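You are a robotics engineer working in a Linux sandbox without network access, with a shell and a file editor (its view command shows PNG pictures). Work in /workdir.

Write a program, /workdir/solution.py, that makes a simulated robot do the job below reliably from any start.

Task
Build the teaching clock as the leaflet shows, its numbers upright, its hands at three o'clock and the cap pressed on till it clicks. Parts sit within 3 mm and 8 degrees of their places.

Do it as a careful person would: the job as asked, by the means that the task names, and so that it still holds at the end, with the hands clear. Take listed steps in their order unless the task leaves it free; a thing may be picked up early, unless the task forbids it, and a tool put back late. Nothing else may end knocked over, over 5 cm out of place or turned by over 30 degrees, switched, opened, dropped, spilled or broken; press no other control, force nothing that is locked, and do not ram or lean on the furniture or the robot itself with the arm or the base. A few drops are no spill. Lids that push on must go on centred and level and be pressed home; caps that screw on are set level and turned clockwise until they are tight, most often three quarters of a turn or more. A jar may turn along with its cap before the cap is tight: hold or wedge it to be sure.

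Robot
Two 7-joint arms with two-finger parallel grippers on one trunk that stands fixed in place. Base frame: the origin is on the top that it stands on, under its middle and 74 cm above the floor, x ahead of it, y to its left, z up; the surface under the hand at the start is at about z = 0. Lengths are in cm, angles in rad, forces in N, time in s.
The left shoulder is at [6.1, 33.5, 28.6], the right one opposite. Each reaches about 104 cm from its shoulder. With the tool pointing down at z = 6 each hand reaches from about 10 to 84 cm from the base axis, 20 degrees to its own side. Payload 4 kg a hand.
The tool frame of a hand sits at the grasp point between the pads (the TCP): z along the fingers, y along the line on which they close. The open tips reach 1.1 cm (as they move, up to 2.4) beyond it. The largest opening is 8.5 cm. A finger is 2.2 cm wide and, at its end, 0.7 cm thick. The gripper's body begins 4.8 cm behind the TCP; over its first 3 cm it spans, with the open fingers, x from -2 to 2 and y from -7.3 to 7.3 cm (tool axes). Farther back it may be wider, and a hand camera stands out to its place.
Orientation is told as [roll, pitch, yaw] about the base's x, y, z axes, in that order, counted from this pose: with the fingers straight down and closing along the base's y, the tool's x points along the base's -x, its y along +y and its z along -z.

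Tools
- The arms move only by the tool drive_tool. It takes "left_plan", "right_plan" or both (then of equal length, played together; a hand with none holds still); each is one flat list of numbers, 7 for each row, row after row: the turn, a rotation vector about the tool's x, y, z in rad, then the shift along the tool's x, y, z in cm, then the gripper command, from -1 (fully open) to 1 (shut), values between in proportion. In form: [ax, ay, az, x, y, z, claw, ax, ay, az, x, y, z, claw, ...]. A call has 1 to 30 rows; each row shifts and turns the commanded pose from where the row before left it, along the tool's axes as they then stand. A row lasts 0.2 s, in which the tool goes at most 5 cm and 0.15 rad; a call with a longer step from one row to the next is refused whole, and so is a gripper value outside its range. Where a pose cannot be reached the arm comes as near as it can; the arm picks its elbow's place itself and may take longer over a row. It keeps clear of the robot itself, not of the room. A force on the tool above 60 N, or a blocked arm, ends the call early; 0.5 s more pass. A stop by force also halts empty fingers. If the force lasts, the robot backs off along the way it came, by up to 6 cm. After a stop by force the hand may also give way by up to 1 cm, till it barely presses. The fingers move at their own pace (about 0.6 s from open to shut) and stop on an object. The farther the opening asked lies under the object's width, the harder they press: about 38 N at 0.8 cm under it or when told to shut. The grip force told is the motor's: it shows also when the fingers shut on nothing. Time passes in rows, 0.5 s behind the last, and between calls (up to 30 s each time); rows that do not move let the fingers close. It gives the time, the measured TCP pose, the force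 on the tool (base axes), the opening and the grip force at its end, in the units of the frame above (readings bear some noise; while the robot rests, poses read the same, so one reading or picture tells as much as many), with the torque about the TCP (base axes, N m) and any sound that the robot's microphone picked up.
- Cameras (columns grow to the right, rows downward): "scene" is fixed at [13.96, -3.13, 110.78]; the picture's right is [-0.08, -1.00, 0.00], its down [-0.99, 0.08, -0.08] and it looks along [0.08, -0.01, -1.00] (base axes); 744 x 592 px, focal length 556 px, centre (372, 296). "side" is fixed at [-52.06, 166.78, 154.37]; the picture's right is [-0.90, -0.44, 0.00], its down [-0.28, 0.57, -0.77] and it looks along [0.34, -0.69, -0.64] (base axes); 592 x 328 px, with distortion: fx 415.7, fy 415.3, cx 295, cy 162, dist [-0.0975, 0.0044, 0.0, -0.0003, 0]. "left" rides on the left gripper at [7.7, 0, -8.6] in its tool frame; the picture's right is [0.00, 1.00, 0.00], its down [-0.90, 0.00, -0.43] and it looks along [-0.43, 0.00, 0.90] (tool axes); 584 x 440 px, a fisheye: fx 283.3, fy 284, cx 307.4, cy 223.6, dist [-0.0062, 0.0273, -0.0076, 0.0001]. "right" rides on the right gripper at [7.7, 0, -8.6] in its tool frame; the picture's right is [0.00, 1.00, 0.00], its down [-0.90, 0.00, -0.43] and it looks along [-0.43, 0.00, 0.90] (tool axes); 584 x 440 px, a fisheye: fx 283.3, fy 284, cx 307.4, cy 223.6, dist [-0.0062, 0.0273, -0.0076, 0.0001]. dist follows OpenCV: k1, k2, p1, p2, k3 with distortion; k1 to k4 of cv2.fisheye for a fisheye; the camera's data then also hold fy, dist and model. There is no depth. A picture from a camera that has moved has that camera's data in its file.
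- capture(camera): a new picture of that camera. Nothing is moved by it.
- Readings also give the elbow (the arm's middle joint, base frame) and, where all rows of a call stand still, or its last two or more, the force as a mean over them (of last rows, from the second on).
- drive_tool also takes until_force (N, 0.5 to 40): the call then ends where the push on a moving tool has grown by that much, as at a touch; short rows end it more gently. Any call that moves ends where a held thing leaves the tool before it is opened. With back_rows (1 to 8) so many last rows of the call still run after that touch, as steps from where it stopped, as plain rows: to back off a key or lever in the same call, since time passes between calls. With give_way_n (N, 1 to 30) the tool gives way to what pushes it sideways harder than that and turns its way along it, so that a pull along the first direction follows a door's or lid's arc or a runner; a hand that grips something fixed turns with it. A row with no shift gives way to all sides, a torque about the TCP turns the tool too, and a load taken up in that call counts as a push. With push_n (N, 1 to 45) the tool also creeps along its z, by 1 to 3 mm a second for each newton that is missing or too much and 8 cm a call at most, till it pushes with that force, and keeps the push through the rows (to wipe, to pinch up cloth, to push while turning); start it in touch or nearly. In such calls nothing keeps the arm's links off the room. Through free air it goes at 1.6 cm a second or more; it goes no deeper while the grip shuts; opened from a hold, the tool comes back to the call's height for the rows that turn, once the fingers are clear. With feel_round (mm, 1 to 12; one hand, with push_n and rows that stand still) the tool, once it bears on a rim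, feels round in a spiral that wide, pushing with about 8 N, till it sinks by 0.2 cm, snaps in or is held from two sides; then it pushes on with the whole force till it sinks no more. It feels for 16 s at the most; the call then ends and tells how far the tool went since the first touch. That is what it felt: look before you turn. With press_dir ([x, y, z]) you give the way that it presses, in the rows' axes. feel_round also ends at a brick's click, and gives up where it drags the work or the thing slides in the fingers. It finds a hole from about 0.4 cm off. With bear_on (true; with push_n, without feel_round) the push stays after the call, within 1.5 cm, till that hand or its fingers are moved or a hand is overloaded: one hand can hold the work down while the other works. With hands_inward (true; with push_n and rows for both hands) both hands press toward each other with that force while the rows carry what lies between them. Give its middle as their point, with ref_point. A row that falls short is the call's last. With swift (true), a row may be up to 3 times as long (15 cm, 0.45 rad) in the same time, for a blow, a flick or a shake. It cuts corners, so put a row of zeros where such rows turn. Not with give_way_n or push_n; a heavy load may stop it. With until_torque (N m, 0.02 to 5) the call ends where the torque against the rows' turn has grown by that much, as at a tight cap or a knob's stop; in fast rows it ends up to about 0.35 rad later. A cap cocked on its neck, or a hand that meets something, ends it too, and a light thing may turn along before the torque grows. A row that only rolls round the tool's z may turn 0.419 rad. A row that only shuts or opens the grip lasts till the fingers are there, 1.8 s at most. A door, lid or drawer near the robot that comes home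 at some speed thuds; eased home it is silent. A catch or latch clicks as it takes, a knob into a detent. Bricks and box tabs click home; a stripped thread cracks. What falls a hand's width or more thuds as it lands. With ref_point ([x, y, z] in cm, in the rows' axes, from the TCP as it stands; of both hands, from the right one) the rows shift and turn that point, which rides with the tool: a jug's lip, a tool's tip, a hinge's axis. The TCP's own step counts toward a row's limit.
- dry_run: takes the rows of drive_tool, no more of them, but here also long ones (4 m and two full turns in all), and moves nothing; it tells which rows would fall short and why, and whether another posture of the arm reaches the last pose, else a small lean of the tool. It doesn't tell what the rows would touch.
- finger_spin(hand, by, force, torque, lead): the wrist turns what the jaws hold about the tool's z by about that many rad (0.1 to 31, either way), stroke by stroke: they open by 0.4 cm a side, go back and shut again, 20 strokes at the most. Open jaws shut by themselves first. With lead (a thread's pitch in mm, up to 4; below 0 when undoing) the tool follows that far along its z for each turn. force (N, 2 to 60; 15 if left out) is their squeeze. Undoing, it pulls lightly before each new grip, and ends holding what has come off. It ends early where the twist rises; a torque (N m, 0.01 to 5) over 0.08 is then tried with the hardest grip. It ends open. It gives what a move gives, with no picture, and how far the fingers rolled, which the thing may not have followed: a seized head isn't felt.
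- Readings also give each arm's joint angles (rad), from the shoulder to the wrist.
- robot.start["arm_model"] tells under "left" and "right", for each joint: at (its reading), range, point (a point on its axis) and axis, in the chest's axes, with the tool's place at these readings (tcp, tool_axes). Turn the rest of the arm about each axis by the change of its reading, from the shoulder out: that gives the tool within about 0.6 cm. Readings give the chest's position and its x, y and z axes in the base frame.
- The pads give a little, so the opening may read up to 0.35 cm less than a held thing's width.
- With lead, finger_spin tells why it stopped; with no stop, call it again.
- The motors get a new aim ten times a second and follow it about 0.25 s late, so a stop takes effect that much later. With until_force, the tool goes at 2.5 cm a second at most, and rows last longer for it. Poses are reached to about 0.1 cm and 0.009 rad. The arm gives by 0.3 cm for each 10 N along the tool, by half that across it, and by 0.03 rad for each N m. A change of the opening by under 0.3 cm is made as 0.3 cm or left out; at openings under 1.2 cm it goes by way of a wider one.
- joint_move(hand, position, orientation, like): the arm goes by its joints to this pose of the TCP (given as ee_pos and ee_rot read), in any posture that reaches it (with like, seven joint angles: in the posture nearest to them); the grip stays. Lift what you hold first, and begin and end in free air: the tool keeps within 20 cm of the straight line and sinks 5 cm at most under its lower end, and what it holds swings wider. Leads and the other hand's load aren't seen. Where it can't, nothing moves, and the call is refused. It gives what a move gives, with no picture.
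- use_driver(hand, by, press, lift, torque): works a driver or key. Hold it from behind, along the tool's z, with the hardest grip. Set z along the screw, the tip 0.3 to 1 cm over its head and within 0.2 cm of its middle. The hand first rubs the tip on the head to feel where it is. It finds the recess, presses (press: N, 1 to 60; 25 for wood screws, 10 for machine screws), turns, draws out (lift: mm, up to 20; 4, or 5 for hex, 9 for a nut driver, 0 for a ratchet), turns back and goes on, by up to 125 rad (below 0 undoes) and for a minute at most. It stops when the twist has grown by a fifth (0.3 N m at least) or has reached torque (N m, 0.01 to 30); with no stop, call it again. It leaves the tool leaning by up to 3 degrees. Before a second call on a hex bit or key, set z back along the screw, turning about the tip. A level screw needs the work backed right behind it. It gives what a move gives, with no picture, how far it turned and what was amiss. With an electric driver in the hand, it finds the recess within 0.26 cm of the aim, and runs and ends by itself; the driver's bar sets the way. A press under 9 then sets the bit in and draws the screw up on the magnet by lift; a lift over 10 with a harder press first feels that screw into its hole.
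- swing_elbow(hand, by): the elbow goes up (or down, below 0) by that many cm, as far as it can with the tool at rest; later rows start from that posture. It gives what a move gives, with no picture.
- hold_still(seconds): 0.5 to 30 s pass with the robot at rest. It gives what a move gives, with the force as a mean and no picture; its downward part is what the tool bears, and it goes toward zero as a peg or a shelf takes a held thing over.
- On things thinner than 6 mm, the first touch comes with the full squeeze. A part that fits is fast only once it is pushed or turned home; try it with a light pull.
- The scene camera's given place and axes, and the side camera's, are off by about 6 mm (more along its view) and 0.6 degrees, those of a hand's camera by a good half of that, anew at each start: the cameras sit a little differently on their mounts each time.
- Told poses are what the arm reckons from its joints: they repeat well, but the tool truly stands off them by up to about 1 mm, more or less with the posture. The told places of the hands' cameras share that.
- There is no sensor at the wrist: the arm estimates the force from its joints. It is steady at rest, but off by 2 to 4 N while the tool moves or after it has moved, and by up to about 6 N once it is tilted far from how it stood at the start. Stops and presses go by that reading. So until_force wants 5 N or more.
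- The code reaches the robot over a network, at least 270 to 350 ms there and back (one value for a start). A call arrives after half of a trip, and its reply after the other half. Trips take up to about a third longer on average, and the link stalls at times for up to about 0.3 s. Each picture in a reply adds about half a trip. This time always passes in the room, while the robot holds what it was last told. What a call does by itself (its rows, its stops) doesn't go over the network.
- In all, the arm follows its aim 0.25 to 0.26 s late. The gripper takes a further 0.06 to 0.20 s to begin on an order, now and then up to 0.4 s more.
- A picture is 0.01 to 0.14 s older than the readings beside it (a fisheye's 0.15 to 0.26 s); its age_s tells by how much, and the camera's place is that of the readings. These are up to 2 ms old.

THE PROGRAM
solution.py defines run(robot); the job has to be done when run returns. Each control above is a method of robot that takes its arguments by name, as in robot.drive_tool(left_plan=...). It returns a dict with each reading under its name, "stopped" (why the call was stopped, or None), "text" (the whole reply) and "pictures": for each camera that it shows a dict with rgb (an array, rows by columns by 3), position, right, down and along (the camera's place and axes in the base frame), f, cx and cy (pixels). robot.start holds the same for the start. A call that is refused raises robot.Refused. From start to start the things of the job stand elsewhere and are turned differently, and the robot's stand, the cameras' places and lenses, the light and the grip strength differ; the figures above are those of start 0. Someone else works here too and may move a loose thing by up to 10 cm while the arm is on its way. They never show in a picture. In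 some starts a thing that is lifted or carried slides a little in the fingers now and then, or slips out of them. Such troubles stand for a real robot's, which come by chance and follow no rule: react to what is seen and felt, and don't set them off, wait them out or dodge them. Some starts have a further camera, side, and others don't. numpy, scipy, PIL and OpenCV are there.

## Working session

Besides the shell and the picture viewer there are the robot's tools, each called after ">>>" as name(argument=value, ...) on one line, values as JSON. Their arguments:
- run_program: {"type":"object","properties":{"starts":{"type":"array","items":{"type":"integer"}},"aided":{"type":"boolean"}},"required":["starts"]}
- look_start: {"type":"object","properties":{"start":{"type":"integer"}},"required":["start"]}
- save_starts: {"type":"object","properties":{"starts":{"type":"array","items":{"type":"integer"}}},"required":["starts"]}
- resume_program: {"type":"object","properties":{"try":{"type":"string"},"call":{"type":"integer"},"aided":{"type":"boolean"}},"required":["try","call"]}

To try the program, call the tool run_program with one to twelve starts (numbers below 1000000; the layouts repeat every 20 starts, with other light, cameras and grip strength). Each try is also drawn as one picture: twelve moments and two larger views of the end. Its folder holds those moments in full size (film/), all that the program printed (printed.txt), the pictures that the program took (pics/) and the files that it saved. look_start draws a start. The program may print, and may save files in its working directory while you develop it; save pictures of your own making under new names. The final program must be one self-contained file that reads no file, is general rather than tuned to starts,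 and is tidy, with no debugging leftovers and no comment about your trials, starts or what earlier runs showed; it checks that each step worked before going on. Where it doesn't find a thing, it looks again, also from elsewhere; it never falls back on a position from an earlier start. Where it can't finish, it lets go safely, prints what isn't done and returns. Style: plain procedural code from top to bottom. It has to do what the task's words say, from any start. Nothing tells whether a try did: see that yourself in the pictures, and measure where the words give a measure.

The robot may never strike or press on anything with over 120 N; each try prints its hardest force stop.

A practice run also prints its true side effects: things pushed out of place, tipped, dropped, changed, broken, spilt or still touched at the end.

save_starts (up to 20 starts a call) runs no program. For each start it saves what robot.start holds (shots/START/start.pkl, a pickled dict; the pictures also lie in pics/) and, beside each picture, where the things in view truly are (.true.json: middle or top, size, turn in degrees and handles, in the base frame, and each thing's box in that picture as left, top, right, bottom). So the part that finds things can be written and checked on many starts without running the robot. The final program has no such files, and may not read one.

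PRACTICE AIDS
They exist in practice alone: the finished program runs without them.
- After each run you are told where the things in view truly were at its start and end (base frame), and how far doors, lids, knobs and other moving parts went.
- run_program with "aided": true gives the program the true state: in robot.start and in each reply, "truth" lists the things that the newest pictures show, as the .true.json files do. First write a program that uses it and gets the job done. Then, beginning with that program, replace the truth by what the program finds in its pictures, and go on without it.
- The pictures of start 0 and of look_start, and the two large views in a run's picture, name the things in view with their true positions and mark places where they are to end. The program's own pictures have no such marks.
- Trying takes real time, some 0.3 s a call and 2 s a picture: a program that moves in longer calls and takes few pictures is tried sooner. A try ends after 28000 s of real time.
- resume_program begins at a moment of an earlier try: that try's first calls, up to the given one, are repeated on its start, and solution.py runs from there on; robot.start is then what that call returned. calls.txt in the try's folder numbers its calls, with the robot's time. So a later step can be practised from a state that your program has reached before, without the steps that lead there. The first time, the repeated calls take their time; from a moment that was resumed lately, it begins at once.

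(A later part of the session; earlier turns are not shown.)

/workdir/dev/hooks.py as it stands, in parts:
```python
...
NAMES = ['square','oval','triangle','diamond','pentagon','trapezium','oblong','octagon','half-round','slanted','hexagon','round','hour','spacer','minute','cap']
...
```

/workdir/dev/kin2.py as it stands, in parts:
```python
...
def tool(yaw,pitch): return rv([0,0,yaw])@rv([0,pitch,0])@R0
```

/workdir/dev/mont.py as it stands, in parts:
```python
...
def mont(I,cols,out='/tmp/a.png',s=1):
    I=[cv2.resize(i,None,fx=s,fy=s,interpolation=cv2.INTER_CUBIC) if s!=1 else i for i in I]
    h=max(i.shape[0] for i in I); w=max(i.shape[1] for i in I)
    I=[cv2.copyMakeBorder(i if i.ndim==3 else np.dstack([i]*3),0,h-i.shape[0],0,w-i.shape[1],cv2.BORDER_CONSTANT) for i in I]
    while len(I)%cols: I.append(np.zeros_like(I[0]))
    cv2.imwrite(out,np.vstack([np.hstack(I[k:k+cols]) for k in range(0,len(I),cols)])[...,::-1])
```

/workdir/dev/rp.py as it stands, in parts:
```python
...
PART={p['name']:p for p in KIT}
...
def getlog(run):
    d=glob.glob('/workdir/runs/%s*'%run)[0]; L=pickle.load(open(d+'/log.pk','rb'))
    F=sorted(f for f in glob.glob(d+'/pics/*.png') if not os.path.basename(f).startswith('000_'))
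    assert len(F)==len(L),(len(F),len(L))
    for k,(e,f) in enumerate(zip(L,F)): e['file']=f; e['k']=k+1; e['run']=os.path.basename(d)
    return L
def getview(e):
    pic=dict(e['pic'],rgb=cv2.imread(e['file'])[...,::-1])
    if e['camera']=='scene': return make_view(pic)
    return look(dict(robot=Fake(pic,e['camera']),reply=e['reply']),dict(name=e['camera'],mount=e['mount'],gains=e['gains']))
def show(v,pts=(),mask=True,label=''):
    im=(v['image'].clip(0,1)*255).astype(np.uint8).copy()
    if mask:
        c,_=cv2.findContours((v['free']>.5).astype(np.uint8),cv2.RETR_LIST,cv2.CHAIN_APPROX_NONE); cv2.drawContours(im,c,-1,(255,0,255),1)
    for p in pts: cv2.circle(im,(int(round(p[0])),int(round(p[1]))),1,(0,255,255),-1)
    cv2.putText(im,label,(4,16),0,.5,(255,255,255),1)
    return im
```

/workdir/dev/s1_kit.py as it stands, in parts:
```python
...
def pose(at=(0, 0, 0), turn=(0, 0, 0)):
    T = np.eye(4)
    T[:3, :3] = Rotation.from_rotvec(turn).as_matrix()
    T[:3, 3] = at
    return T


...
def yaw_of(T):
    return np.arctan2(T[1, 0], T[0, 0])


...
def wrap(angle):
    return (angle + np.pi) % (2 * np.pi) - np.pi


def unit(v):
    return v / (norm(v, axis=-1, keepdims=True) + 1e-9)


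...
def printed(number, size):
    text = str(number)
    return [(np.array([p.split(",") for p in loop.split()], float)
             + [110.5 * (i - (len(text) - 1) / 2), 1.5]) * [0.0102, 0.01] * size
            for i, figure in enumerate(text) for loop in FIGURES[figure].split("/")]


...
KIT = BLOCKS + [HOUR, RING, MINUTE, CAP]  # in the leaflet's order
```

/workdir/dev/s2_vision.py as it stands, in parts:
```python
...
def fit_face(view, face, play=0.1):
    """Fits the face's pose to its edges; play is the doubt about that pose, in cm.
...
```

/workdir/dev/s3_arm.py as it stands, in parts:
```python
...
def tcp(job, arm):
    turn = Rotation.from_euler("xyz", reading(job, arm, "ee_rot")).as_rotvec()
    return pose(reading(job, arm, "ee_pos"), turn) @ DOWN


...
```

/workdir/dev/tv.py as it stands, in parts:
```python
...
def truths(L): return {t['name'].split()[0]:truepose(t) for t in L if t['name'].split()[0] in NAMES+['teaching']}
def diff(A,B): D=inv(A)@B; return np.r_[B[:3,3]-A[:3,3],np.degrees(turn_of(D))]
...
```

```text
  #362 t781 joint r travel<park<_run_code [ 30.03 -49.97  19.93] F [ 2.4 -0.4 -1.6] gap 8.52 0.1 [-1.44  0.67 -1.25  1.86  0.49  1.38  2.44]  {'the right forearm leant on something, up to 16 N': '', 'hardest press of base, trunk or arm so far': '66 N', 'stops so far': 4}
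cpu 35.237616482

start 11: the program ran to its end; ended at 980 s after 454 calls; force stops 0; side effects: none; picture: runs/009_start11/film.png
truly, at the start (base frame, cm): teaching clock face middle [22.0, 6.8, 2.9], turned -90.0 degrees; oblong number block middle [23.4, 43.8, 1.6], turned -68.0 degrees; oval number block middle [23.7, 36.9, 1.6], turned -123.0 degrees; round number block middle [23.9, 30.0, 1.6], turned -38.0 degrees; pentagon number block middle [16.7, 43.5, 1.6], turned -103.0 degrees; half-round number block middle [16.9, 36.7, 1.6], turned -58.0 degrees; diamond number block middle [17.0, 29.7, 1.6], turned -13.0 degrees; hexagon number block middle [23.8, -15.9, 1.6], turned -113.0 degrees; triangle number block middle [24.6, -22.7, 1.6], turned -73.0 degrees; octagon number block middle [24.2, -29.7, 1.6], turned -148.0 degrees; square number block middle [16.9, -16.2, 1.6], turned -53.0 degrees; trapezium number block middle [17.1, -23.1, 1.6], turned -108.0 degrees; slanted number block middle [17.3, -30.0, 1.6], turned -78.0 degrees; hour hand middle [30.4, 40.3, 0.9], turned -178.0 degrees; spacer ring middle [30.8, 30.3, 0.8], turned -88.0 degrees; minute hand middle [31.0, -25.0, 0.9], turned 2.0 degrees
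truly, at the end (base frame, cm): teaching clock face middle [22.0, 6.8, 2.9], turned -90.0 degrees; oblong number block middle [12.8, 12.1, 2.2], turned -90.0 degrees; oval number block middle [27.3, -2.4, 2.2], turned -91.0 degrees; round number block middle [32.6, 6.8, 2.2], turned -90.0 degrees; pentagon number block middle [13.0, 1.5, 2.2], turned -90.0 degrees; half-round number block middle [22.2, 17.4, 2.2], turned -90.0 degrees; diamond number block middle [16.7, -2.3, 2.2], turned -90.0 degrees; hexagon number block middle [31.2, 12.1, 2.2], turned -90.0 degrees; triangle number block middle [22.5, -3.8, 2.2], turned -90.0 degrees; octagon number block middle [16.6, 16.0, 2.2], turned -90.0 degrees; square number block middle [31.2, 1.5, 2.2], turned -90.0 degrees; trapezium number block middle [11.4, 6.9, 2.2], turned -90.0 degrees; slanted number block middle [27.3, 15.9, 2.2], turned -90.0 degrees; hour hand middle [22.0, 5.5, 2.5], turned -179.0 degrees; spacer ring middle [22.0, 6.9, 3.4], turned -89.0 degrees; minute hand middle [24.7, 6.8, 4.3], turned -90.0 degrees
ardest press of base, trunk or arm so far': '37 N', 'stops so far': 1}
  #450 t974 joint r travel<look_from<look_at<locate<in [ 51.79 -61.99  14.  ] F [-2.1  1.  -2.8] gap 8.53 0.1 [-1.07  1.05 -0.8   1.04  0.28  1.47  1.99]  {'hardest press of base, trunk or arm so far': '37 N', 'stops so far': 1}
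  #451 t975 drive r travel<look_from<look_at<locate<in [ 51.78 -61.92  12.37] F [ 1.4  1.  -1. ] gap 8.53 0.0  {'hardest press of base, trunk or arm so far': '37 N', 'stops so far': 1}
  #452 PIC103 right look<look_from<look_at<locate<install
    saw cap None {}
Not finished: the cap was not found
  #453 t977 drive r rise<travel<park [ 51.74 -61.92  14.05] F [-1.1 -1.5 -2.8] gap 8.53 0.1  {'hardest press of base, trunk or arm so far': '37 N', 'stops so far': 1}
  #454 t980 joint r travel<park<_run_code [ 30.02 -49.99  20.05] F [-0.1  1.5 -0.6] gap 8.53 0.1 [-1.44  0.65 -1.24  1.86  0.48  1.37  2.45]  {'hardest press of base, trunk or arm so far': '37 N', 'stops so far': 1}
cpu 44.703534125

start 12: the program ran to its end; ended at 579 s after 293 calls; force stops 0; side effects: none; picture: runs/009_start12/film.png
truly, at the start (base frame, cm): teaching clock face middle [26.8, 7.0, 2.9], turned -90.0 degrees; oblong number block middle [28.2, 42.2, 1.6], turned -70.0 degrees; oval number block middle [28.2, 35.3, 1.6], turned -125.0 degrees; round number block middle [28.1, 28.4, 1.6], turned -40.0 degrees; pentagon number block middle [21.5, 42.1, 1.6], turned -105.0 degrees; half-round number block middle [21.4, 35.4, 1.6], turned -60.0 degrees; diamond number block middle [21.2, 28.4, 1.6], turned -15.0 degrees; hexagon number block middle [29.2, -17.8, 1.6], turned -117.0 degrees; triangle number block middle [29.5, -24.6, 1.6], turned -77.0 degrees; octagon number block middle [28.8, -31.6, 1.6], turned -152.0 degrees; square number block middle [22.3, -17.6, 1.6], turned -57.0 degrees; trapezium number block middle [22.1, -24.5, 1.6], turned -112.0 degrees; slanted number block middle [21.9, -31.4, 1.6], turned -82.0 degrees; hour hand middle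 [35.1, 38.4, 0.9], turned 180.0 degrees; spacer ring middle [35.0, 28.5, 0.8], turned -90.0 degrees; minute hand middle [35.8, -27.3, 0.9], turned -2.0 degrees
truly, at the end (base frame, cm): teaching clock face middle [26.8, 7.0, 2.9], turned -90.0 degrees; oblong number block middle [17.6, 12.3, 2.2], turned -90.0 degrees; oval number block middle [32.2, -2.2, 2.2], turned -90.0 degrees; round number block middle [37.5, 7.0, 2.2], turned -90.0 degrees; pentagon number block middle [17.8, 1.8, 2.2], turned -90.0 degrees; half-round number block middle [26.9, 17.6, 2.2], turned -89.0 degrees; diamond number block middle [21.5, -2.2, 2.2], turned -90.0 degrees; hexagon number block middle [35.9, 12.3, 2.2], turned -90.0 degrees; triangle number block middle [27.4, -3.7, 2.2], turned -90.0 degrees; octagon number block middle [21.5, 16.1, 2.2], turned -90.0 degrees; square number block middle [35.9, 1.7, 2.2], turned -90.0 degrees; trapezium number block middle [16.2, 7.0, 2.2], turned -91.0 degrees; slanted number block middle [32.0, 16.1, 2.2], turned -90.0 degrees; hour hand middle [26.8, 5.7, 2.5], turned -180.0 degrees; spacer ring middle [26.8, 7.1, 3.4], turned -90.0 degrees; minute hand middle [29.4, 7.0, 4.2], turned -91.0 degrees
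 1.  ]
  held [ 0.04 -0.01  0.16  0.05  0.3  -0.  ]
    face [ 0.01 -0.03 -0.01  0.08 -0.03 -0.01] 255
  #286 t552 drive r insert<install [26.08  7.13  9.35] F [-0.5  1.3 -0.1] gap 2.52 28.5  
  #287 t555 drive r insert<install [26.23  7.14  8.43] F [ 0.7 -0.3  5.6] gap 2.52 28.9  
  insert True
  #288 t560 drive r install [26.19  7.15  7.34] F [-0.4 -3.7 21.9] gap 2.56 28.9  {'heard': 'snap'}
  #289 t561 drive r set_gap<let_go<install [26.17  7.14  7.32] F [-0.4  1.1 -0.1] gap 3.28 0.1  
  #290 t563 drive r let_go<install [26.15  7.09  9.29] F [ 0.2  1.1 -1.8] gap 3.28 0.1  
  #291 PIC64 right look<install
    face [ 0.    0.01 -0.03  0.15 -0.05  0.02] 258
    fit is_seated [ 0.06  0.23  0.49 -1.17  0.44 -0.  ] [0.67 1.  ]
  seated False
  #292 t564 drive r rise<travel<park [26.1   7.15 13.99] F [-0.6  0.4 -2.6] gap 3.28 0.1  
  #293 t579 joint r travel<park<_run_code [ 29.99 -50.01  20.  ] F [ 0.8  1.8 -2.1] gap 3.28 0.1 [-1.44  0.66 -1.25  1.87  0.49  1.37  2.44]  
cpu 32.07482716

start 13: the program ran to its end; ended at 446 s after 194 calls; force stops 0; side effects: none; picture: runs/009_start13/film.png
truly, at the start (base frame, cm): teaching clock face middle [26.8, 7.0, 2.9], turned -90.0 degrees; oblong number block middle [29.4, 42.5, 1.6], turned -73.0 degrees; oval number block middle [29.1, 35.6, 1.6], turned -128.0 degrees; round number block middle [28.7, 28.7, 1.6], turned -43.0 degrees; pentagon number block middle [22.7, 42.8, 1.6], turned -108.0 degrees; half-round number block middle [22.3, 36.0, 1.6], turned -63.0 degrees; diamond number block middle [21.9, 29.0, 1.6], turned -18.0 degrees; hexagon number block middle [28.1, -14.3, 1.6], turned -112.0 degrees; triangle number block middle [29.0, -21.0, 1.6], turned -72.0 degrees;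 octagon number block middle [28.8, -28.1, 1.6], turned -147.0 degrees; square number block middle [21.2, -14.6, 1.6], turned -52.0 degrees; trapezium number block middle [21.5, -21.5, 1.6], turned -107.0 degrees; slanted number block middle [21.9, -28.4, 1.6], turned -77.0 degrees; hour hand middle [36.1, 38.4, 0.9], turned 177.0 degrees; spacer ring middle [35.6, 28.5, 0.8], turned -93.0 degrees; minute hand middle [35.4, -23.2, 0.9], turned 3.0 degrees
truly, at the end (base frame, cm): teaching clock face middle [26.8, 7.0, 2.9], turned -90.0 degrees; oblong number block middle [29.4, 42.5, 1.6], turned -73.0 degrees; oval number block middle [31.7, -2.2, 2.7], turned -94.0 degrees; round number block middle [28.7, 28.7, 1.6], turned -43.0 degrees; pentagon number block middle [22.7, 42.8, 1.6], turned -108.0 degrees; half-round number block middle [22.3, 36.0, 1.6], turned -63.0 degrees; diamond number block middle [21.9, 29.0, 1.6], turned -18.0 degrees; hexagon number block middle [28.1, -14.3, 1.6], turned -112.0 degrees; triangle number block middle [29.0, -21.0, 1.6], turned -72.0 degrees; octagon number block middle [28.8, -28.1, 1.6], turned -147.0 degrees; square number block middle [36.0, 1.7, 2.2], turned -90.0 degrees; trapezium number block middle [21.5, -21.5, 1.6], turned -107.0 degrees; slanted number block middle [21.9, -28.4, 1.6], turned -77.0 degrees; hour hand middle [36.1, 38.4, 0.9], turned 177.0 degrees; spacer ring middle [35.6, 28.5, 0.8], turned -93.0 degrees; minute hand middle [35.4, -23.2, 0.9], turned 3.0 degrees
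at<locate<in [ 54.02 -59.14  13.93] F [-3.3 -2.2 -0.8] gap 8.52 0.1 [-0.93  1.01 -0.85  1.09  0.5   1.45  2.15]  
  #188 t435 drive r travel<look_from<look_at<locate<in [ 54.   -59.13  13.8 ] F [-3.2 -2.4 -1.7] gap 8.52 0.0  
  #189 PIC48 right look<look_from<look_at<locate<install
    saw block 2 None {}
  #190 t439 joint r travel<park<take_turn<look_from<lo [ 29.94 -49.99  19.96] F [-0.9 -0.3  0.6] gap 8.52 0.0 [-1.44  0.65 -1.24  1.87  0.48  1.36  2.45]  
  #191 t441 joint l travel<look_from<look_at<locate<in [23.46 53.98 13.99] F [-0.4  0.8  0. ] gap 8.52 0.1 [-1.59  0.92 -1.52  2.12  0.92  1.45  2.76]  
  #192 t442 drive l travel<look_from<look_at<locate<in [23.5  54.01 13.75] F [0.2 0.4 0.3] gap 8.52 0.0  
  #193 PIC49 left look<look_from<look_at<locate<install
    saw block 2 None {}
Not finished: the block 2 was not found
  #194 t445 joint l travel<park<_run_code [30.01 50.01 19.97] F [-0.7  0.2  0.2] gap 8.52 0.1 [-1.44  0.66 -1.24  1.86  0.48  1.37  2.45]  
cpu 33.922428684

start 14: the program ran to its end; ended at 49 s after 25 calls; force stops 0; side effects: none; picture: runs/009_start14/film.png
truly, at the start (base frame, cm): teaching clock face middle [26.9, 7.3, 2.9], turned -90.0 degrees; oblong number block middle [28.0, 42.1, 1.6], turned -71.0 degrees; oval number block middle [28.0, 35.2, 1.6], turned -126.0 degrees; round number block middle [27.9, 28.3, 1.6], turned -41.0 degrees; pentagon number block middle [21.3, 42.2, 1.6], turned -106.0 degrees; half-round number block middle [21.2, 35.4, 1.6], turned -61.0 degrees; diamond number block middle [21.0, 28.4, 1.6], turned -16.0 degrees; hexagon number block middle [28.5, -17.2, 1.6], turned -115.0 degrees; triangle number block middle [29.2, -24.0, 1.6], turned -75.0 degrees; octagon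 number block middle [28.7, -31.0, 1.6], turned -150.0 degrees; square number block middle [21.6, -17.3, 1.6], turned -55.0 degrees; trapezium number block middle [21.7, -24.2, 1.6], turned -110.0 degrees; slanted number block middle [21.8, -31.1, 1.6], turned -80.0 degrees; hour hand middle [34.9, 38.3, 0.9], turned 179.0 degrees; spacer ring middle [34.8, 28.3, 0.8], turned -91.0 degrees; minute hand middle [35.5, -26.4, 0.9], turned 0.0 degrees
truly, at the end (base frame, cm): teaching clock face middle [19.8, 2.8, 2.9], turned -91.0 degrees; oblong number block middle [28.0, 42.1, 1.6], turned -71.0 degrees; oval number block middle [28.0, 35.2, 1.6], turned -126.0 degrees; round number block middle [27.9, 28.3, 1.6], turned -41.0 degrees; pentagon number block middle [21.3, 42.2, 1.6], turned -106.0 degrees; half-round number block middle [21.2, 35.4, 1.6], turned -61.0 degrees; diamond number block middle [21.0, 28.4, 1.6], turned -16.0 degrees; hexagon number block middle [28.5, -17.2, 1.6], turned -115.0 degrees; triangle number block middle [29.2, -24.0, 1.6], turned -75.0 degrees; octagon number block middle [28.7, -31.0, 1.6], turned -150.0 degrees; square number block middle [21.6, -17.3, 1.6], turned -55.0 degrees; trapezium number block middle [21.7, -24.2, 1.6], turned -110.0 degrees; slanted number block middle [21.8, -31.1, 1.6], turned -80.0 degrees; hour hand middle [34.9, 38.3, 0.9], turned 179.0 degrees; spacer ring middle [34.8, 28.3, 0.8], turned -91.0 degrees; minute hand middle [35.5, -26.4, 0.9], turned 0.0 degrees
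ibrate_ca [26.69 15.02 13.95] F [-0.5  0.5 -0.6] gap 8.53 0.0  
  #18 t36 joint l travel<look_from<calibrate_camera [32.33  7.55 14.01] F [-0.2  0.1 -0.5] gap 8.53 0.1 [-0.02  0.77 -1.08  1.82  0.51  1.12  1.9 ]  
  #19 t38 drive l travel<look_from<calibrate_camera [32.33  7.55  9.72] F [0.1 0.7 0.3] gap 8.53 0.0  
  #20 PIC6 left look<look_from<calibrate_camera
  #21 t40 drive l rise<travel<look_from<calibrate_ca [32.35  7.52 14.04] F [ 0.2  0.  -2. ] gap 8.53 0.0  
  #22 t42 joint l travel<look_from<calibrate_camera [31.93  3.37 14.04] F [-0.2 -0.3 -0.8] gap 8.53 0.1 [ 0.18  0.81 -1.03  1.69  0.55  1.23  2.19]  
  #23 t43 drive l travel<look_from<calibrate_camera [31.95  3.34 13.74] F [-0.7  0.7 -0.1] gap 8.53 0.0  
  #24 PIC7 left look<look_from<calibrate_camera
Not finished: the left hand's camera did not see the dial well enough
  #25 t48 joint l travel<park<_run_code [29.96 50.02 19.98] F [ 0.9 -0.6 -1.4] gap 8.53 0.1 [-1.44  0.66 -1.25  1.87  0.48  1.37  2.45]  
cpu 1.80684077

start 17: the program ran to its end; ended at 608 s after 303 calls; force stops 0; side effects: none; picture: runs/009_start17/film.png
truly, at the start (base frame, cm): teaching clock face middle [31.8, 12.0, 2.9], turned -90.0 degrees; oblong number block middle [33.8, 49.0, 1.6], turned -69.0 degrees; oval number block middle [33.9, 42.1, 1.6], turned -124.0 degrees; round number block middle [34.1, 35.2, 1.6], turned -39.0 degrees; pentagon number block middle [27.1, 48.8, 1.6], turned -104.0 degrees; half-round number block middle [27.2, 42.1, 1.6], turned -59.0 degrees; diamond number block middle [27.2, 35.1, 1.6], turned -14.0 degrees; hexagon number block middle [34.3, -13.1, 1.6], turned -119.0 degrees; triangle number block middle [34.4, -19.9, 1.6], turned -79.0 degrees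; octagon number block middle [33.4, -26.9, 1.6], turned -154.0 degrees; square number block middle [27.4, -12.7, 1.6], turned -59.0 degrees; trapezium number block middle [27.0, -19.5, 1.6], turned -114.0 degrees; slanted number block middle [26.5, -26.4, 1.6], turned -84.0 degrees; hour hand middle [40.8, 45.4, 0.9], turned -179.0 degrees; spacer ring middle [41.0, 35.5, 0.8], turned -89.0 degrees; minute hand middle [40.6, -22.8, 0.9], turned -4.0 degrees
truly, at the end (base frame, cm): teaching clock face middle [31.8, 12.0, 2.9], turned -90.0 degrees; oblong number block middle [22.6, 17.3, 2.2], turned -90.0 degrees; oval number block middle [37.2, 2.8, 2.2], turned -90.0 degrees; round number block middle [42.5, 12.0, 2.2], turned -90.0 degrees; pentagon number block middle [22.7, 6.7, 2.2], turned -90.0 degrees; half-round number block middle [31.9, 22.7, 2.2], turned -89.0 degrees; diamond number block middle [26.5, 2.8, 2.2], turned -89.0 degrees; hexagon number block middle [41.0, 17.3, 2.2], turned -90.0 degrees; triangle number block middle [32.4, 1.4, 2.2], turned -90.0 degrees; octagon number block middle [26.5, 21.2, 2.2], turned -90.0 degrees; square number block middle [41.0, 6.7, 2.2], turned -90.0 degrees; trapezium number block middle [21.2, 12.0, 2.2], turned -90.0 degrees; slanted number block middle [37.0, 21.2, 2.2], turned -90.0 degrees; hour hand middle [31.8, 10.6, 2.5], turned -180.0 degrees; spacer ring middle [31.8, 12.0, 3.4], turned -88.0 degrees; minute hand middle [34.4, 12.1, 4.3], turned -88.0 degrees
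 ] [0.78 1.  ]
  held [-0.03 -0.08  0.03 -0.05  0.04  0.  ]
    face [0.   0.01 0.   0.09 0.16 0.02] 270
  #296 t582 drive r insert<install [31.45 11.6   9.64] F [-0.5 -1.2  0.9] gap 2.55 37.0  
  #297 t585 drive r insert<install [31.47 11.68  8.46] F [ 0.  -1.8  3.9] gap 2.55 36.8  
  insert True
  #298 t590 drive r install [31.65 11.79  7.42] F [ 1.6 -4.6 21.7] gap 2.55 36.2  {'heard': 'snap'}
  #299 t592 drive r set_gap<let_go<install [31.65 11.79  7.41] F [ 1.1 -0.9  1.4] gap 3.23 0.0  
  #300 t594 drive r let_go<install [31.45 11.62  9.31] F [-0.5 -0.1  0.6] gap 3.23 0.0  
  #301 PIC65 right look<install
    face [-0.04 -0.    0.01  0.15  0.22 -0.04] 280
    fit is_seated [-0.17  0.17  0.49 -0.88 -0.68  0.  ] [0.67 1.  ]
  seated False
  #302 t596 drive r rise<travel<park [31.51 11.73 14.05] F [2.5 0.4 0.7] gap 3.23 0.0  
  #303 t607 joint r travel<park<_run_code [ 30.06 -50.    20.02] F [-0.3  0.1 -1.7] gap 3.23 0.0 [-1.44  0.66 -1.25  1.86  0.48  1.37  2.44]  
cpu 33.632725869
```

```bash
cd /workdir
cat > dev/lg.sh <<'E'
#!/bin/sh
# lg.sh RUN 'part regex' [lines]
sed -n "/===== $2\$/,\$p" /workdir/runs/$1*/printed.txt | grep -v "travel<\|^    face" | sed 's/; the commanded pose.*tool got//; s/; the commanded pose is now the measured one//; s/<install//; s/  */ /g' | cut -c1-170 | head -${3:-30}
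E
chmod +x dev/lg.sh; for a in "009_start1/ block.2 24" "009_start13 block.2 26" "009_start10 cap 22" "009_start11 cap 22"; do echo "--- $a"; set -- $a; dev/lg.sh $1 $2 $3; done; grep -c "left the tool" runs/009*/printed.txt; grep -h "leant\|blocked" runs/009*/printed.txt | cut -c1-250 | head -5
```

```text
--- 009_start1/ block.2 24
--- 009_start13 block.2 26
===== block 2
 plan block 2 [ 29.14 35.54 0.4 -0. -0. -128.68] 17 [('left', 270.0, 0.3, 0, -1.09), ('left', 270.0, 0.45, 0, -0.66)]
 #64 PIC17 left look<pick
 saw block 2 [ 29.08 35.6 0.4 -0. -0. -128.08] {}
 #66 t145 drive l pick [29.4 36.02 4.31] F [ 0.9 -0.3 0.7] gap 3.96 0.1 
 #67 t147 drive l set_gap<pick [29.41 36.02 4.3 ] F [ 0.9 -0.1 0.9] gap 2.56 19.8 
 pick ok
 #68 t151 drive l install [32.08 -1.72 8.04] F [ 0.4 0.3 -0.6] gap 2.56 19.7 
 #69 PIC18 left look<insert
 fit held_pose [-0.08 0. -0.06 0.17 -0.1 0.15] [0.94 1. ]
 held [-0.08 0. -0.06 0.17 -0.1 0.15]
 #70 t153 drive l insert [32.12 -1.67 6.21] F [ 0.3 0.5 -0.3] gap 2.56 19.9 
 #71 t156 drive l insert [32.13 -1.7 5.62] F [ 1.5 0.3 -0.3] gap 2.56 19.9 stopped in row 9 (left hand): the force on the tool changed by as much as was asked 
 #72 t157 drive l insert [32.11 -1.71 6.74] F [ 0.6 -0.5 -0.7] gap 2.56 20.3 
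 #73 PIC19 left look<insert
 fit held_pose [-0.07 -0.03 -0.1 0.15 -0.34 0.26] [0.67 1. ]
 held [-0.07 -0.03 -0.1 0.15 -0.34 0.26]
 #74 t159 drive l insert [32.19 -1.86 6.35] F [ 1. -1.6 0.5] gap 2.56 20.1 
 #75 t162 drive l insert [32.11 -1.68 5.49] F [ 0.3 1.1 -0.3] gap 2.56 19.6 stopped in row 9 (left hand): the force on the tool changed by as much as was asked 
 #76 t163 drive l insert [32.22 -1.94 6.88] F [ 0.3 -0.3 -0.3] gap 2.56 19.8 
 #77 PIC20 left look<insert
 fit held_pose [-0.04 -0.01 0. -0. -0.17 1.33] [0.44 1. ]
 held [-0.04 -0.01 0. -0. -0.17 1.33]
 #78 t165 drive l insert [32.22 -2. 6.41] F [0.6 0.1 1.3] gap 2.56 19.9 
 #79 t168 drive l insert [32.13 -1.98 5.62] F [ 0.6 -0.8 0.7] gap 2.56 20.1 stopped in row 9 (left hand): the force on the tool changed by as much as was asked 
 #80 t169 drive l insert [32.18 -1.86 6.81] F [-0.1 0. -0.3] gap 2.56 19.4 
--- 009_start10 cap 22
===== cap
 plan cap [34.69 -5.14 0.4 0. 0. 0. ] 261 [('right', 315.0, 0.3, 0, -0.78), ('right', 300.0, 0.3, 0, -0.77)]
 #269 PIC59 right look<pick
 saw cap [34.92 -4.94 0.4 0. 0. -0. ] {}
 #271 t540 drive r pick [34.55 -5.31 3.89] F [ 0.4 0.1 -0.4] gap 3.88 0.1 
 #272 t542 drive r set_gap<pick [34.55 -5.31 3.88] F [ 0.3 0. -0.4] gap 2.56 27.8 
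 pick ok
 #273 t545 drive r install [26.46 16.51 10.11] F [ 0. 0.1 -0.2] gap 0.0 22.2 stopped in row 11 (right hand): the held thing left the tool 
 insert False
 #274 t546 drive r set_gap<let_go [26.47 16.5 10.11] F [-0.1 -0.1 -0.2] gap 3.2 0.0 
 #275 t548 drive r let_go [26.42 16.49 13.12] F [-0.4 0.5 -1.7] gap 3.2 0.2 
 #280 PIC60 left look<look_from<look_at<locate
 saw cap None {}
 #283 PIC61 left look<look_from<look_at<locate
 saw cap None {}
 #285 PIC62 scene scene_view<spots_to_search<locate
 #288 PIC63 left look<look_from<look_at<locate
 saw cap None {}
 #291 PIC64 left look<look_from<look_at<locate
 saw cap None {}
 #294 PIC65 left look<look_from<look_at<locate
 saw cap None {}
--- 009_start11 cap 22
===== cap
 plan cap [ 30.55 -15.17 0.4 0. 0. -0. ] 248 [('right', 240.0, 0.3, 5, -0.87), ('right', 15.0, 0.3, 0, -0.84)]
 #315 PIC70 right look<pick
 saw cap [ 30.76 -15.16 0.4 0. 0. -0. ] {}
 #317 t598 drive r pick [ 30.32 -14.87 3.89] F [ 1.5 2.6 -2. ] gap 3.89 0.1 
 #318 t600 drive r set_gap<pick [ 30.26 -14.87 4.08] F [0.5 2.1 4.1] gap 2.43 43.2 
 pick ok
 #319 t601 drive r install [ 30.32 -14.91 7.91] F [-1.1 0.3 -1.2] gap 0.0 34.6 stopped in row 2 (right hand): the held thing left the tool 
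 insert False
 #320 t602 drive r set_gap<let_go [ 30.33 -14.89 7.92] F [ 1.3 1.4 -2.4] gap 3.27 0.1 
 #321 t604 drive r let_go [ 30.27 -14.86 10.95] F [ 0.9 1.9 -3.9] gap 3.27 0.1 
 #325 PIC71 right look<look_from<look_at<locate
 saw cap [ 30.82 -15.15 0.4 0. 0. 0. ] {'cap': '[ 30.82 -15.15 0.4 0. ]'}
 plan cap [ 30.82 -15.15 0.4 0. 0. 0. ] 249 [('right', 105.0, 0.3, 0, -1.0), ('right', 90.0, 0.3, 0, -0.99)]
 #328 PIC72 right look<pick
 saw cap [ 30.71 -15.17 0.4 0. 0. 0. ] {}
 #330 t628 drive r pick [ 31.18 -15.09 3.88] F [-0.1 0.4 -0.4] gap 3.83 0.1 
 #331 t630 drive r set_gap<pick [ 31.29 -15.17 4.11] F [1.2 0.6 4.2] gap 2.43 42.6 
 pick ok
 #332 t631 drive r install [ 31.32 -15.1 7.62] F [-1.2 0.1 -2.4] gap 0.0 34.0 stopped in row 2 (right hand): the held thing left the tool 
 insert False
 #333 t632 drive r set_gap<let_go [ 31.34 -15.1 7.63] F [-1.2 0.3 -2.6] gap 3.21 0.0 
runs/009_start1/printed.txt:0
runs/009_start10/printed.txt:1
runs/009_start11/printed.txt:3
runs/009_start12/printed.txt:0
runs/009_start13/printed.txt:0
runs/009_start14/printed.txt:0
runs/009_start17/printed.txt:0
runs/009_start2/printed.txt:0
runs/009_start3/printed.txt:0
runs/009_start6/printed.txt:0
runs/009_start7/printed.txt:0
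runs/009_start8/printed.txt:0
  #357 t761 joint r travel<look_from<look_at<locate<in [ 50.58 -52.13  12.09] F [ 1.4  0.6 -2.8] gap 8.52 0.0 [-0.6   0.88 -0.56  1.3   0.52  1.41 -1.57] stopped (right hand): the arm was blocked (forearm on something outside); the commanded pose is 
  #359 t766 joint r travel<look_from<look_at<locate<in [ 52.01 -52.27  13.86] F [-1.1 -1.6 -1.4] gap 8.52 0.1 [-0.63  0.91 -0.66  1.22  0.56  1.5  -0.81] stopped (right hand): the arm was blocked (forearm on something outside); the commanded pose is 
  #360 t768 joint r travel<look_from<look_at<locate<in [ 51.91 -52.4   13.92] F [ 0.6 -1.3  0. ] gap 8.52 0.1 [-0.65  0.92 -0.68  1.21  0.57  1.51 -0.7 ] stopped (right hand): the arm was blocked (forearm on something outside); the commanded pose is 
  #361 t770 joint r travel<look_from<look_at<locate<in [ 51.68 -52.17  13.92] F [ 1.  -1.2 -0.6] gap 8.52 0.1 [-0.63  0.91 -0.65  1.22  0.55  1.51 -0.83] stopped (right hand): the arm was blocked (forearm on something outside); the commanded pose is 
  #362 t781 joint r travel<park<_run_code [ 30.03 -49.97  19.93] F [ 2.4 -0.4 -1.6] gap 8.52 0.1 [-1.44  0.67 -1.25  1.86  0.49  1.38  2.44]  {'the right forearm leant on something, up to 16 N': '', 'hardest press of base, trunk or arm so far': '66 Nsed: can't read /workdir/runs/009_start1/*/printed.txt: No such file or directory
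```

```bash
cd /workdir; sed -i 's#/workdir/runs/$1\*/printed.txt#/workdir/runs/$1/printed.txt#' dev/lg.sh; sed -i "s#'/workdir/runs/%s\*'%run)\[0\]#'/workdir/runs/%s'%run+('' if 'start' in run else '*'))[0]#" dev/rp.py; dev/lg.sh 009_start1 block.2 16; dev/lg.sh 009_start11 cap 60 | tail -36 | grep -v PIC | head -20; cat > /tmp/a.py <<'E'
exec(open('/workdir/dev/rp.py').read())
L=getlog('009_start10'); M=getlog('009_start11'); N=getlog('009_start13'); O=getlog('009_start1')
ims=[show(getview(e),mask=False,label=e['run']+' '+str(e['k']))[:440,:584] for e in (L[59],M[70],M[74],M[75],N[17],N[19],O[17],O[18])]
mont(ims,4)
for e in N[17:20]:
    t=truths(e['truth']); print(diff(t['teaching']@PART['block 2']['seat'],t['oval']), [x['tilt'] for x in e['truth'] if 'oval' in x['name']])
E
python3 /tmp/a.py
```

```text
===== block 2
 plan block 2 [ 27.92 36.53 0.4 -0. -0. -124.69] 17 [('left', 270.0, 0.3, 0, -1.11), ('left', 270.0, 0.45, 0, -0.68)]
 #77 PIC21 left look<pick
 saw block 2 [ 27.83 36.49 0.4 -0. -0. -124.74] {}
 #79 t177 drive l pick [28.12 36.87 4.33] F [0.4 0.3 2.7] gap 4.0 0.0 
 #80 t179 drive l set_gap<pick [28.13 36.89 4.35] F [0.4 0.5 2.7] gap 2.55 36.5 
 pick ok
 #81 t183 drive l install [32.05 -1.7 8.06] F [-0.6 2.2 0.2] gap 2.55 37.4 
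 #82 PIC22 left look<insert
 fit held_pose [-0.1 -0. -0.05 0.18 -0.16 -0.09] [0.98 1. ]
 held [-0.1 -0. -0.05 0.18 -0.16 -0.09]
 #83 t185 drive l insert [32.04 -1.76 6.24] F [0. 1.8 1.8] gap 2.55 36.9 
 #84 t187 drive l insert [32.06 -1.76 5.73] F [-0.6 1.7 1.1] gap 2.55 36.9 stopped in row 8 (left hand): the force on the tool changed by as much as was asked 
 #85 t189 drive l insert [32.14 -1.82 6.76] F [ 0.3 1.3 -1.4] gap 2.55 36.5 
 #86 PIC23 left look<insert
 fit held_pose [ 0.03 -0.02 -0.11 0.13 -0.26 -0.23] [1. 1.]
 saw cap [ 30.53 -15.23 0.4 0. 0. 0. ] {'cap': '[ 30.53 -15.23 0.4 0. ]'}
 plan cap [ 30.53 -15.23 0.4 0. 0. 0. ] 250 [('right', 105.0, 0.3, 0, -1.01), ('right', 90.0, 0.3, 0, -1.0)]
 saw cap [ 30.42 -15.29 0.4 0. 0. 0. ] {}
 #343 t647 drive r pick [ 30.91 -15.19 3.86] F [-0.7 -0.9 0. ] gap 3.83 0.1 
 #344 t648 drive r set_gap<pick [ 30.91 -15.2 3.87] F [-0.6 -1. 0.4] gap 2.57 43.0 
 pick ok
 #345 t651 drive r install [22.48 6.96 10.1 ] F [-0.3 1.5 -0.5] gap 2.57 42.5 
 fit held_pose [-0.01 -0.06 -0.01 0.11 -0.12 0. ] [0.93 1. ]
 held [-0.01 -0.06 -0.01 0.11 -0.12 0. ]
 #347 t653 drive r insert [22.48 6.92 9.59] F [ 1. 2.1 -2.6] gap 2.57 42.6 
 #348 t655 drive r insert [22.39 6.92 8.94] F [-1.4 -0.3 -2. ] gap 2.57 42.9 stopped in row 8 (right hand): the force on the tool changed by as much as was asked 
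 #349 t656 drive r insert [22.5 7.01 10.05] F [ 0.1 0.1 -1.8] gap 2.57 43.4 
 fit held_pose [ 0.03 0.01 -0. 0.07 -0.12 0. ] [0.93 1. ]
 held [ 0.03 0.01 -0. 0.07 -0.12 0. ]
 #351 t658 drive r insert [22.48 6.98 9.56] F [-1.6 1.3 -0.3] gap 2.57 42.7 
 #352 t660 drive r insert [22.46 6.98 8.99] F [ 0.2 0.1 -1. ] gap 2.57 42.7 stopped in row 8 (right hand): the force on the tool changed by as much as was asked 
 #353 t661 drive r insert [22.48 7. 10.04] F [-0.4 0.3 -3.6] gap 2.57 43.2 
 fit held_pose [ 0.02 -0. -0.01 0.05 -0.09 0. ] [0.91 1. ]
 held [ 0.02 -0. -0.01 0.05 -0.09 0. ]
 #355 t663 drive r insert [22.48 6.89 9.59] F [-0.9 0.6 -2.8] gap 2.57 42.5 
[ 0.   -0.02  3.2   0.    0.    0.  ] [0]
[ 0.   -0.12  1.8   0.    0.    0.  ] [4]
[ 0.1  -0.32  1.8   0.    0.    0.  ] [8]
```

View /tmp/a.png

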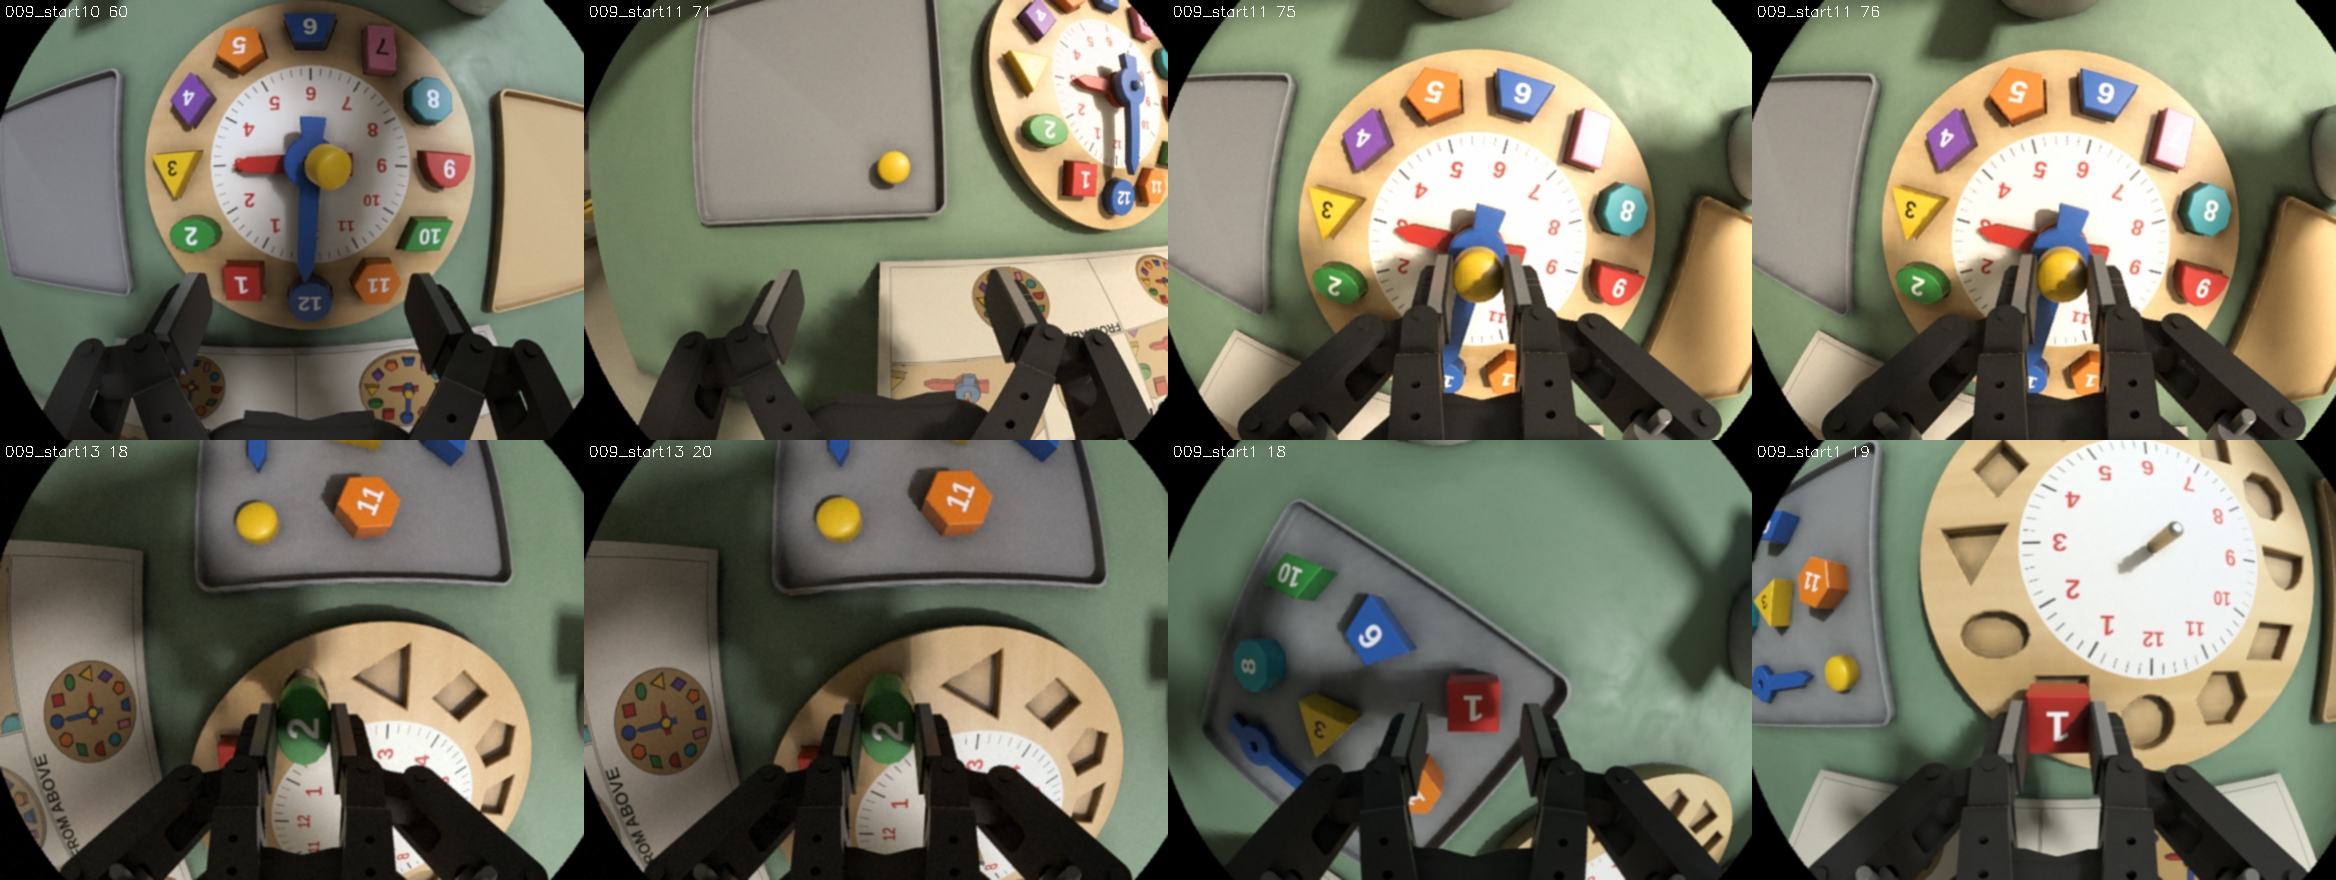

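```bash
cd /workdir; cat > dev/ins.py <<'E'
import sys,re,glob,collections,numpy as np
np.set_printoptions(precision=2,suppress=True,linewidth=200)
R=collections.defaultdict(list)
for f in sorted(sum((glob.glob('/workdir/runs/%s*/printed.txt'%r) for r in sys.argv[1:]),[])):
    run=f.split('/')[-2]
    for sec in open(f).read().split('===== ')[1:]:
        name=sec.split('\n')[0]
        R[name].append((run[:3]+':'+run.split('start')[1],len(re.findall('insert<.*stopped in',sec)),sec.count('left the tool'),sec.count('seated False'),sec.count('pick FAILED')))
for k,v in R.items(): print(k,len(v),'stops',[(a[0],a[1]) for a in v if a[1]],'slips',[(a[0],a[2]) for a in v if a[2]],'unseated',[a[0] for a in v if a[3]][:4],'pickfail',[(a[0],a[4]) for a in v if a[4]])
E
python3 dev/ins.py 007 008 009; cat > /tmp/a.py <<'E'
exec(open('/workdir/dev/rp.py').read())
import collections
E=collections.defaultdict(list); P=collections.defaultdict(list)
for d in sorted(glob.glob('/workdir/runs/00[89]*')):
    L=getlog(os.path.basename(d)); seen=set()
    for e in L:
        if 'insert' not in e['who'] or e['part'] in seen or e['part']=='cap': continue
        seen.add(e['part']); p=PART[e['part']]; n=NAMES[KIT.index(p) if 0 else [q['name'] for q in KIT].index(e['part'])]
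        t=truths(e['truth']); tr=[x for x in e['truth'] if x['name'].startswith(n)]
        if n not in t or tr[0]['tilt']>0: continue
        v=getview(e); face=fit_face(v,e['face'])[0]
        if face is None: continue
        T=e['fits'][0][3][0]; tool=tcp(dict(reply=e['reply']),dict(name=e['camera']))
        a=inv(face@p['seat'])@T; b=inv(t['teaching']@p['seat'])@t[n]
        err=(face@p['seat'])[:3,:3]@(a[:3,3]-b[:3,3]); x=unit(tool[:2,0]); 
        E[e['part']].append(np.r_[err[:2]@x,err[:2]@[-x[1],x[0]],err[2],np.degrees(wrap(yaw_of(a)-yaw_of(b))),(a[:3,3]-b[:3,3])[:2]])
for k,v in E.items(): v=np.array(v); print('%-12s'%k,len(v),'mean',v.mean(0).round(2),'sd',v.std(0).round(2))
E
python3 /tmp/a.py
```

```text
block 1 15 stops [('009:6', 1)] slips [] unseated [] pickfail []
block 2 15 stops [('008:0', 1), ('008:15', 1), ('008:4', 1), ('009:1', 5), ('009:13', 5), ('009:2', 1), ('009:6', 1)] slips [('008:4', 1)] unseated [] pickfail [('009:1', 9), ('009:13', 2), ('009:3', 1), ('009:7', 1)]
block 3 12 stops [] slips [] unseated [] pickfail [('008:0', 10), ('008:9', 2)]
block 4 11 stops [('009:17', 1)] slips [] unseated [] pickfail []
block 5 11 stops [('009:2', 1)] slips [] unseated [] pickfail [('008:15', 1), ('008:4', 10), ('008:9', 10)]
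block 6 9 stops [('009:11', 4)] slips [] unseated [] pickfail [('007:16', 2)]
block 7 9 stops [('009:10', 1)] slips [] unseated [] pickfail []
block 8 9 stops [('009:6', 1)] slips [] unseated [] pickfail []
block 9 9 stops [] slips [] unseated [] pickfail [('008:15', 1), ('009:12', 1)]
block 10 9 stops [] slips [] unseated [] pickfail []
block 11 9 stops [] slips [] unseated [] pickfail []
block 12 9 stops [('009:17', 1), ('009:6', 1)] slips [] unseated [] pickfail [('009:2', 1)]
hour hand 9 stops [('009:11', 1)] slips [('009:11', 1)] unseated [] pickfail []
spacer ring 9 stops [('009:10', 1), ('009:12', 1), ('009:7', 1)] slips [] unseated [] pickfail []
minute hand 9 stops [] slips [] unseated [] pickfail []
cap 9 stops [('009:11', 5), ('009:12', 1)] slips [('007:16', 1), ('009:10', 1), ('009:11', 2)] unseated ['008:15', '009:12', '009:17', '009:2'] pickfail [('009:17', 1)]
block 1      12 mean [ 0.03 -0.06  0.01  0.55 -0.06 -0.03] sd [0.04 0.03 0.04 0.39 0.03 0.04]
block 2      13 mean [-0.03 -0.03 -0.07  0.09 -0.03 -0.02] sd [0.04 0.03 0.04 0.3  0.04 0.04]
block 3      10 mean [ 0.01 -0.04 -0.01  0.23 -0.03 -0.03] sd [0.04 0.03 0.03 0.38 0.03 0.04]
block 4      8 mean [ 0.01 -0.01 -0.15 -0.36 -0.01  0.  ] sd [0.05 0.03 0.1  0.4  0.04 0.03]
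block 5      8 mean [-0.04  0.   -0.14  0.2  -0.    0.04] sd [0.04 0.03 0.07 0.31 0.03 0.03]
block 6      8 mean [ 0.02  0.02 -0.06  0.49  0.02  0.02] sd [0.07 0.04 0.04 0.43 0.07 0.04]
block 7      7 mean [-0.02  0.02  0.02 -0.05  0.02  0.01] sd [0.04 0.03 0.12 0.28 0.03 0.04]
block 8      8 mean [-0.01 -0.   -0.06  0.26  0.    0.01] sd [0.04 0.03 0.07 0.22 0.04 0.03]
block 9      8 mean [-0.03 -0.   -0.06 -0.39  0.03  0.01] sd [0.04 0.02 0.06 0.75 0.04 0.02]
block 10     8 mean [-0.02 -0.02 -0.13  0.32 -0.01  0.02] sd [0.04 0.03 0.05 0.15 0.03 0.04]
block 11     8 mean [ 0.01 -0.   -0.02  0.02 -0.01 -0.01] sd [0.04 0.04 0.04 0.31 0.04 0.04]
block 12     8 mean [ 0.05  0.01  0.09 -0.21 -0.01 -0.05] sd [0.05 0.02 0.04 0.25 0.02 0.04]
hour hand    7 mean [-0.01 -0.02 -0.06 -0.06  0.01 -0.03] sd [0.04 0.03 0.06 0.19 0.04 0.02]
spacer ring  7 mean [ 0.08 -0.01  0.11 88.9   0.09  0.02] sd [0.06 0.02 0.07 2.01 0.04 0.02]
minute hand  8 mean [-0.02  0.01 -0.05 -0.04 -0.02  0.01] sd [0.03 0.03 0.04 0.35 0.03 0.03]
```

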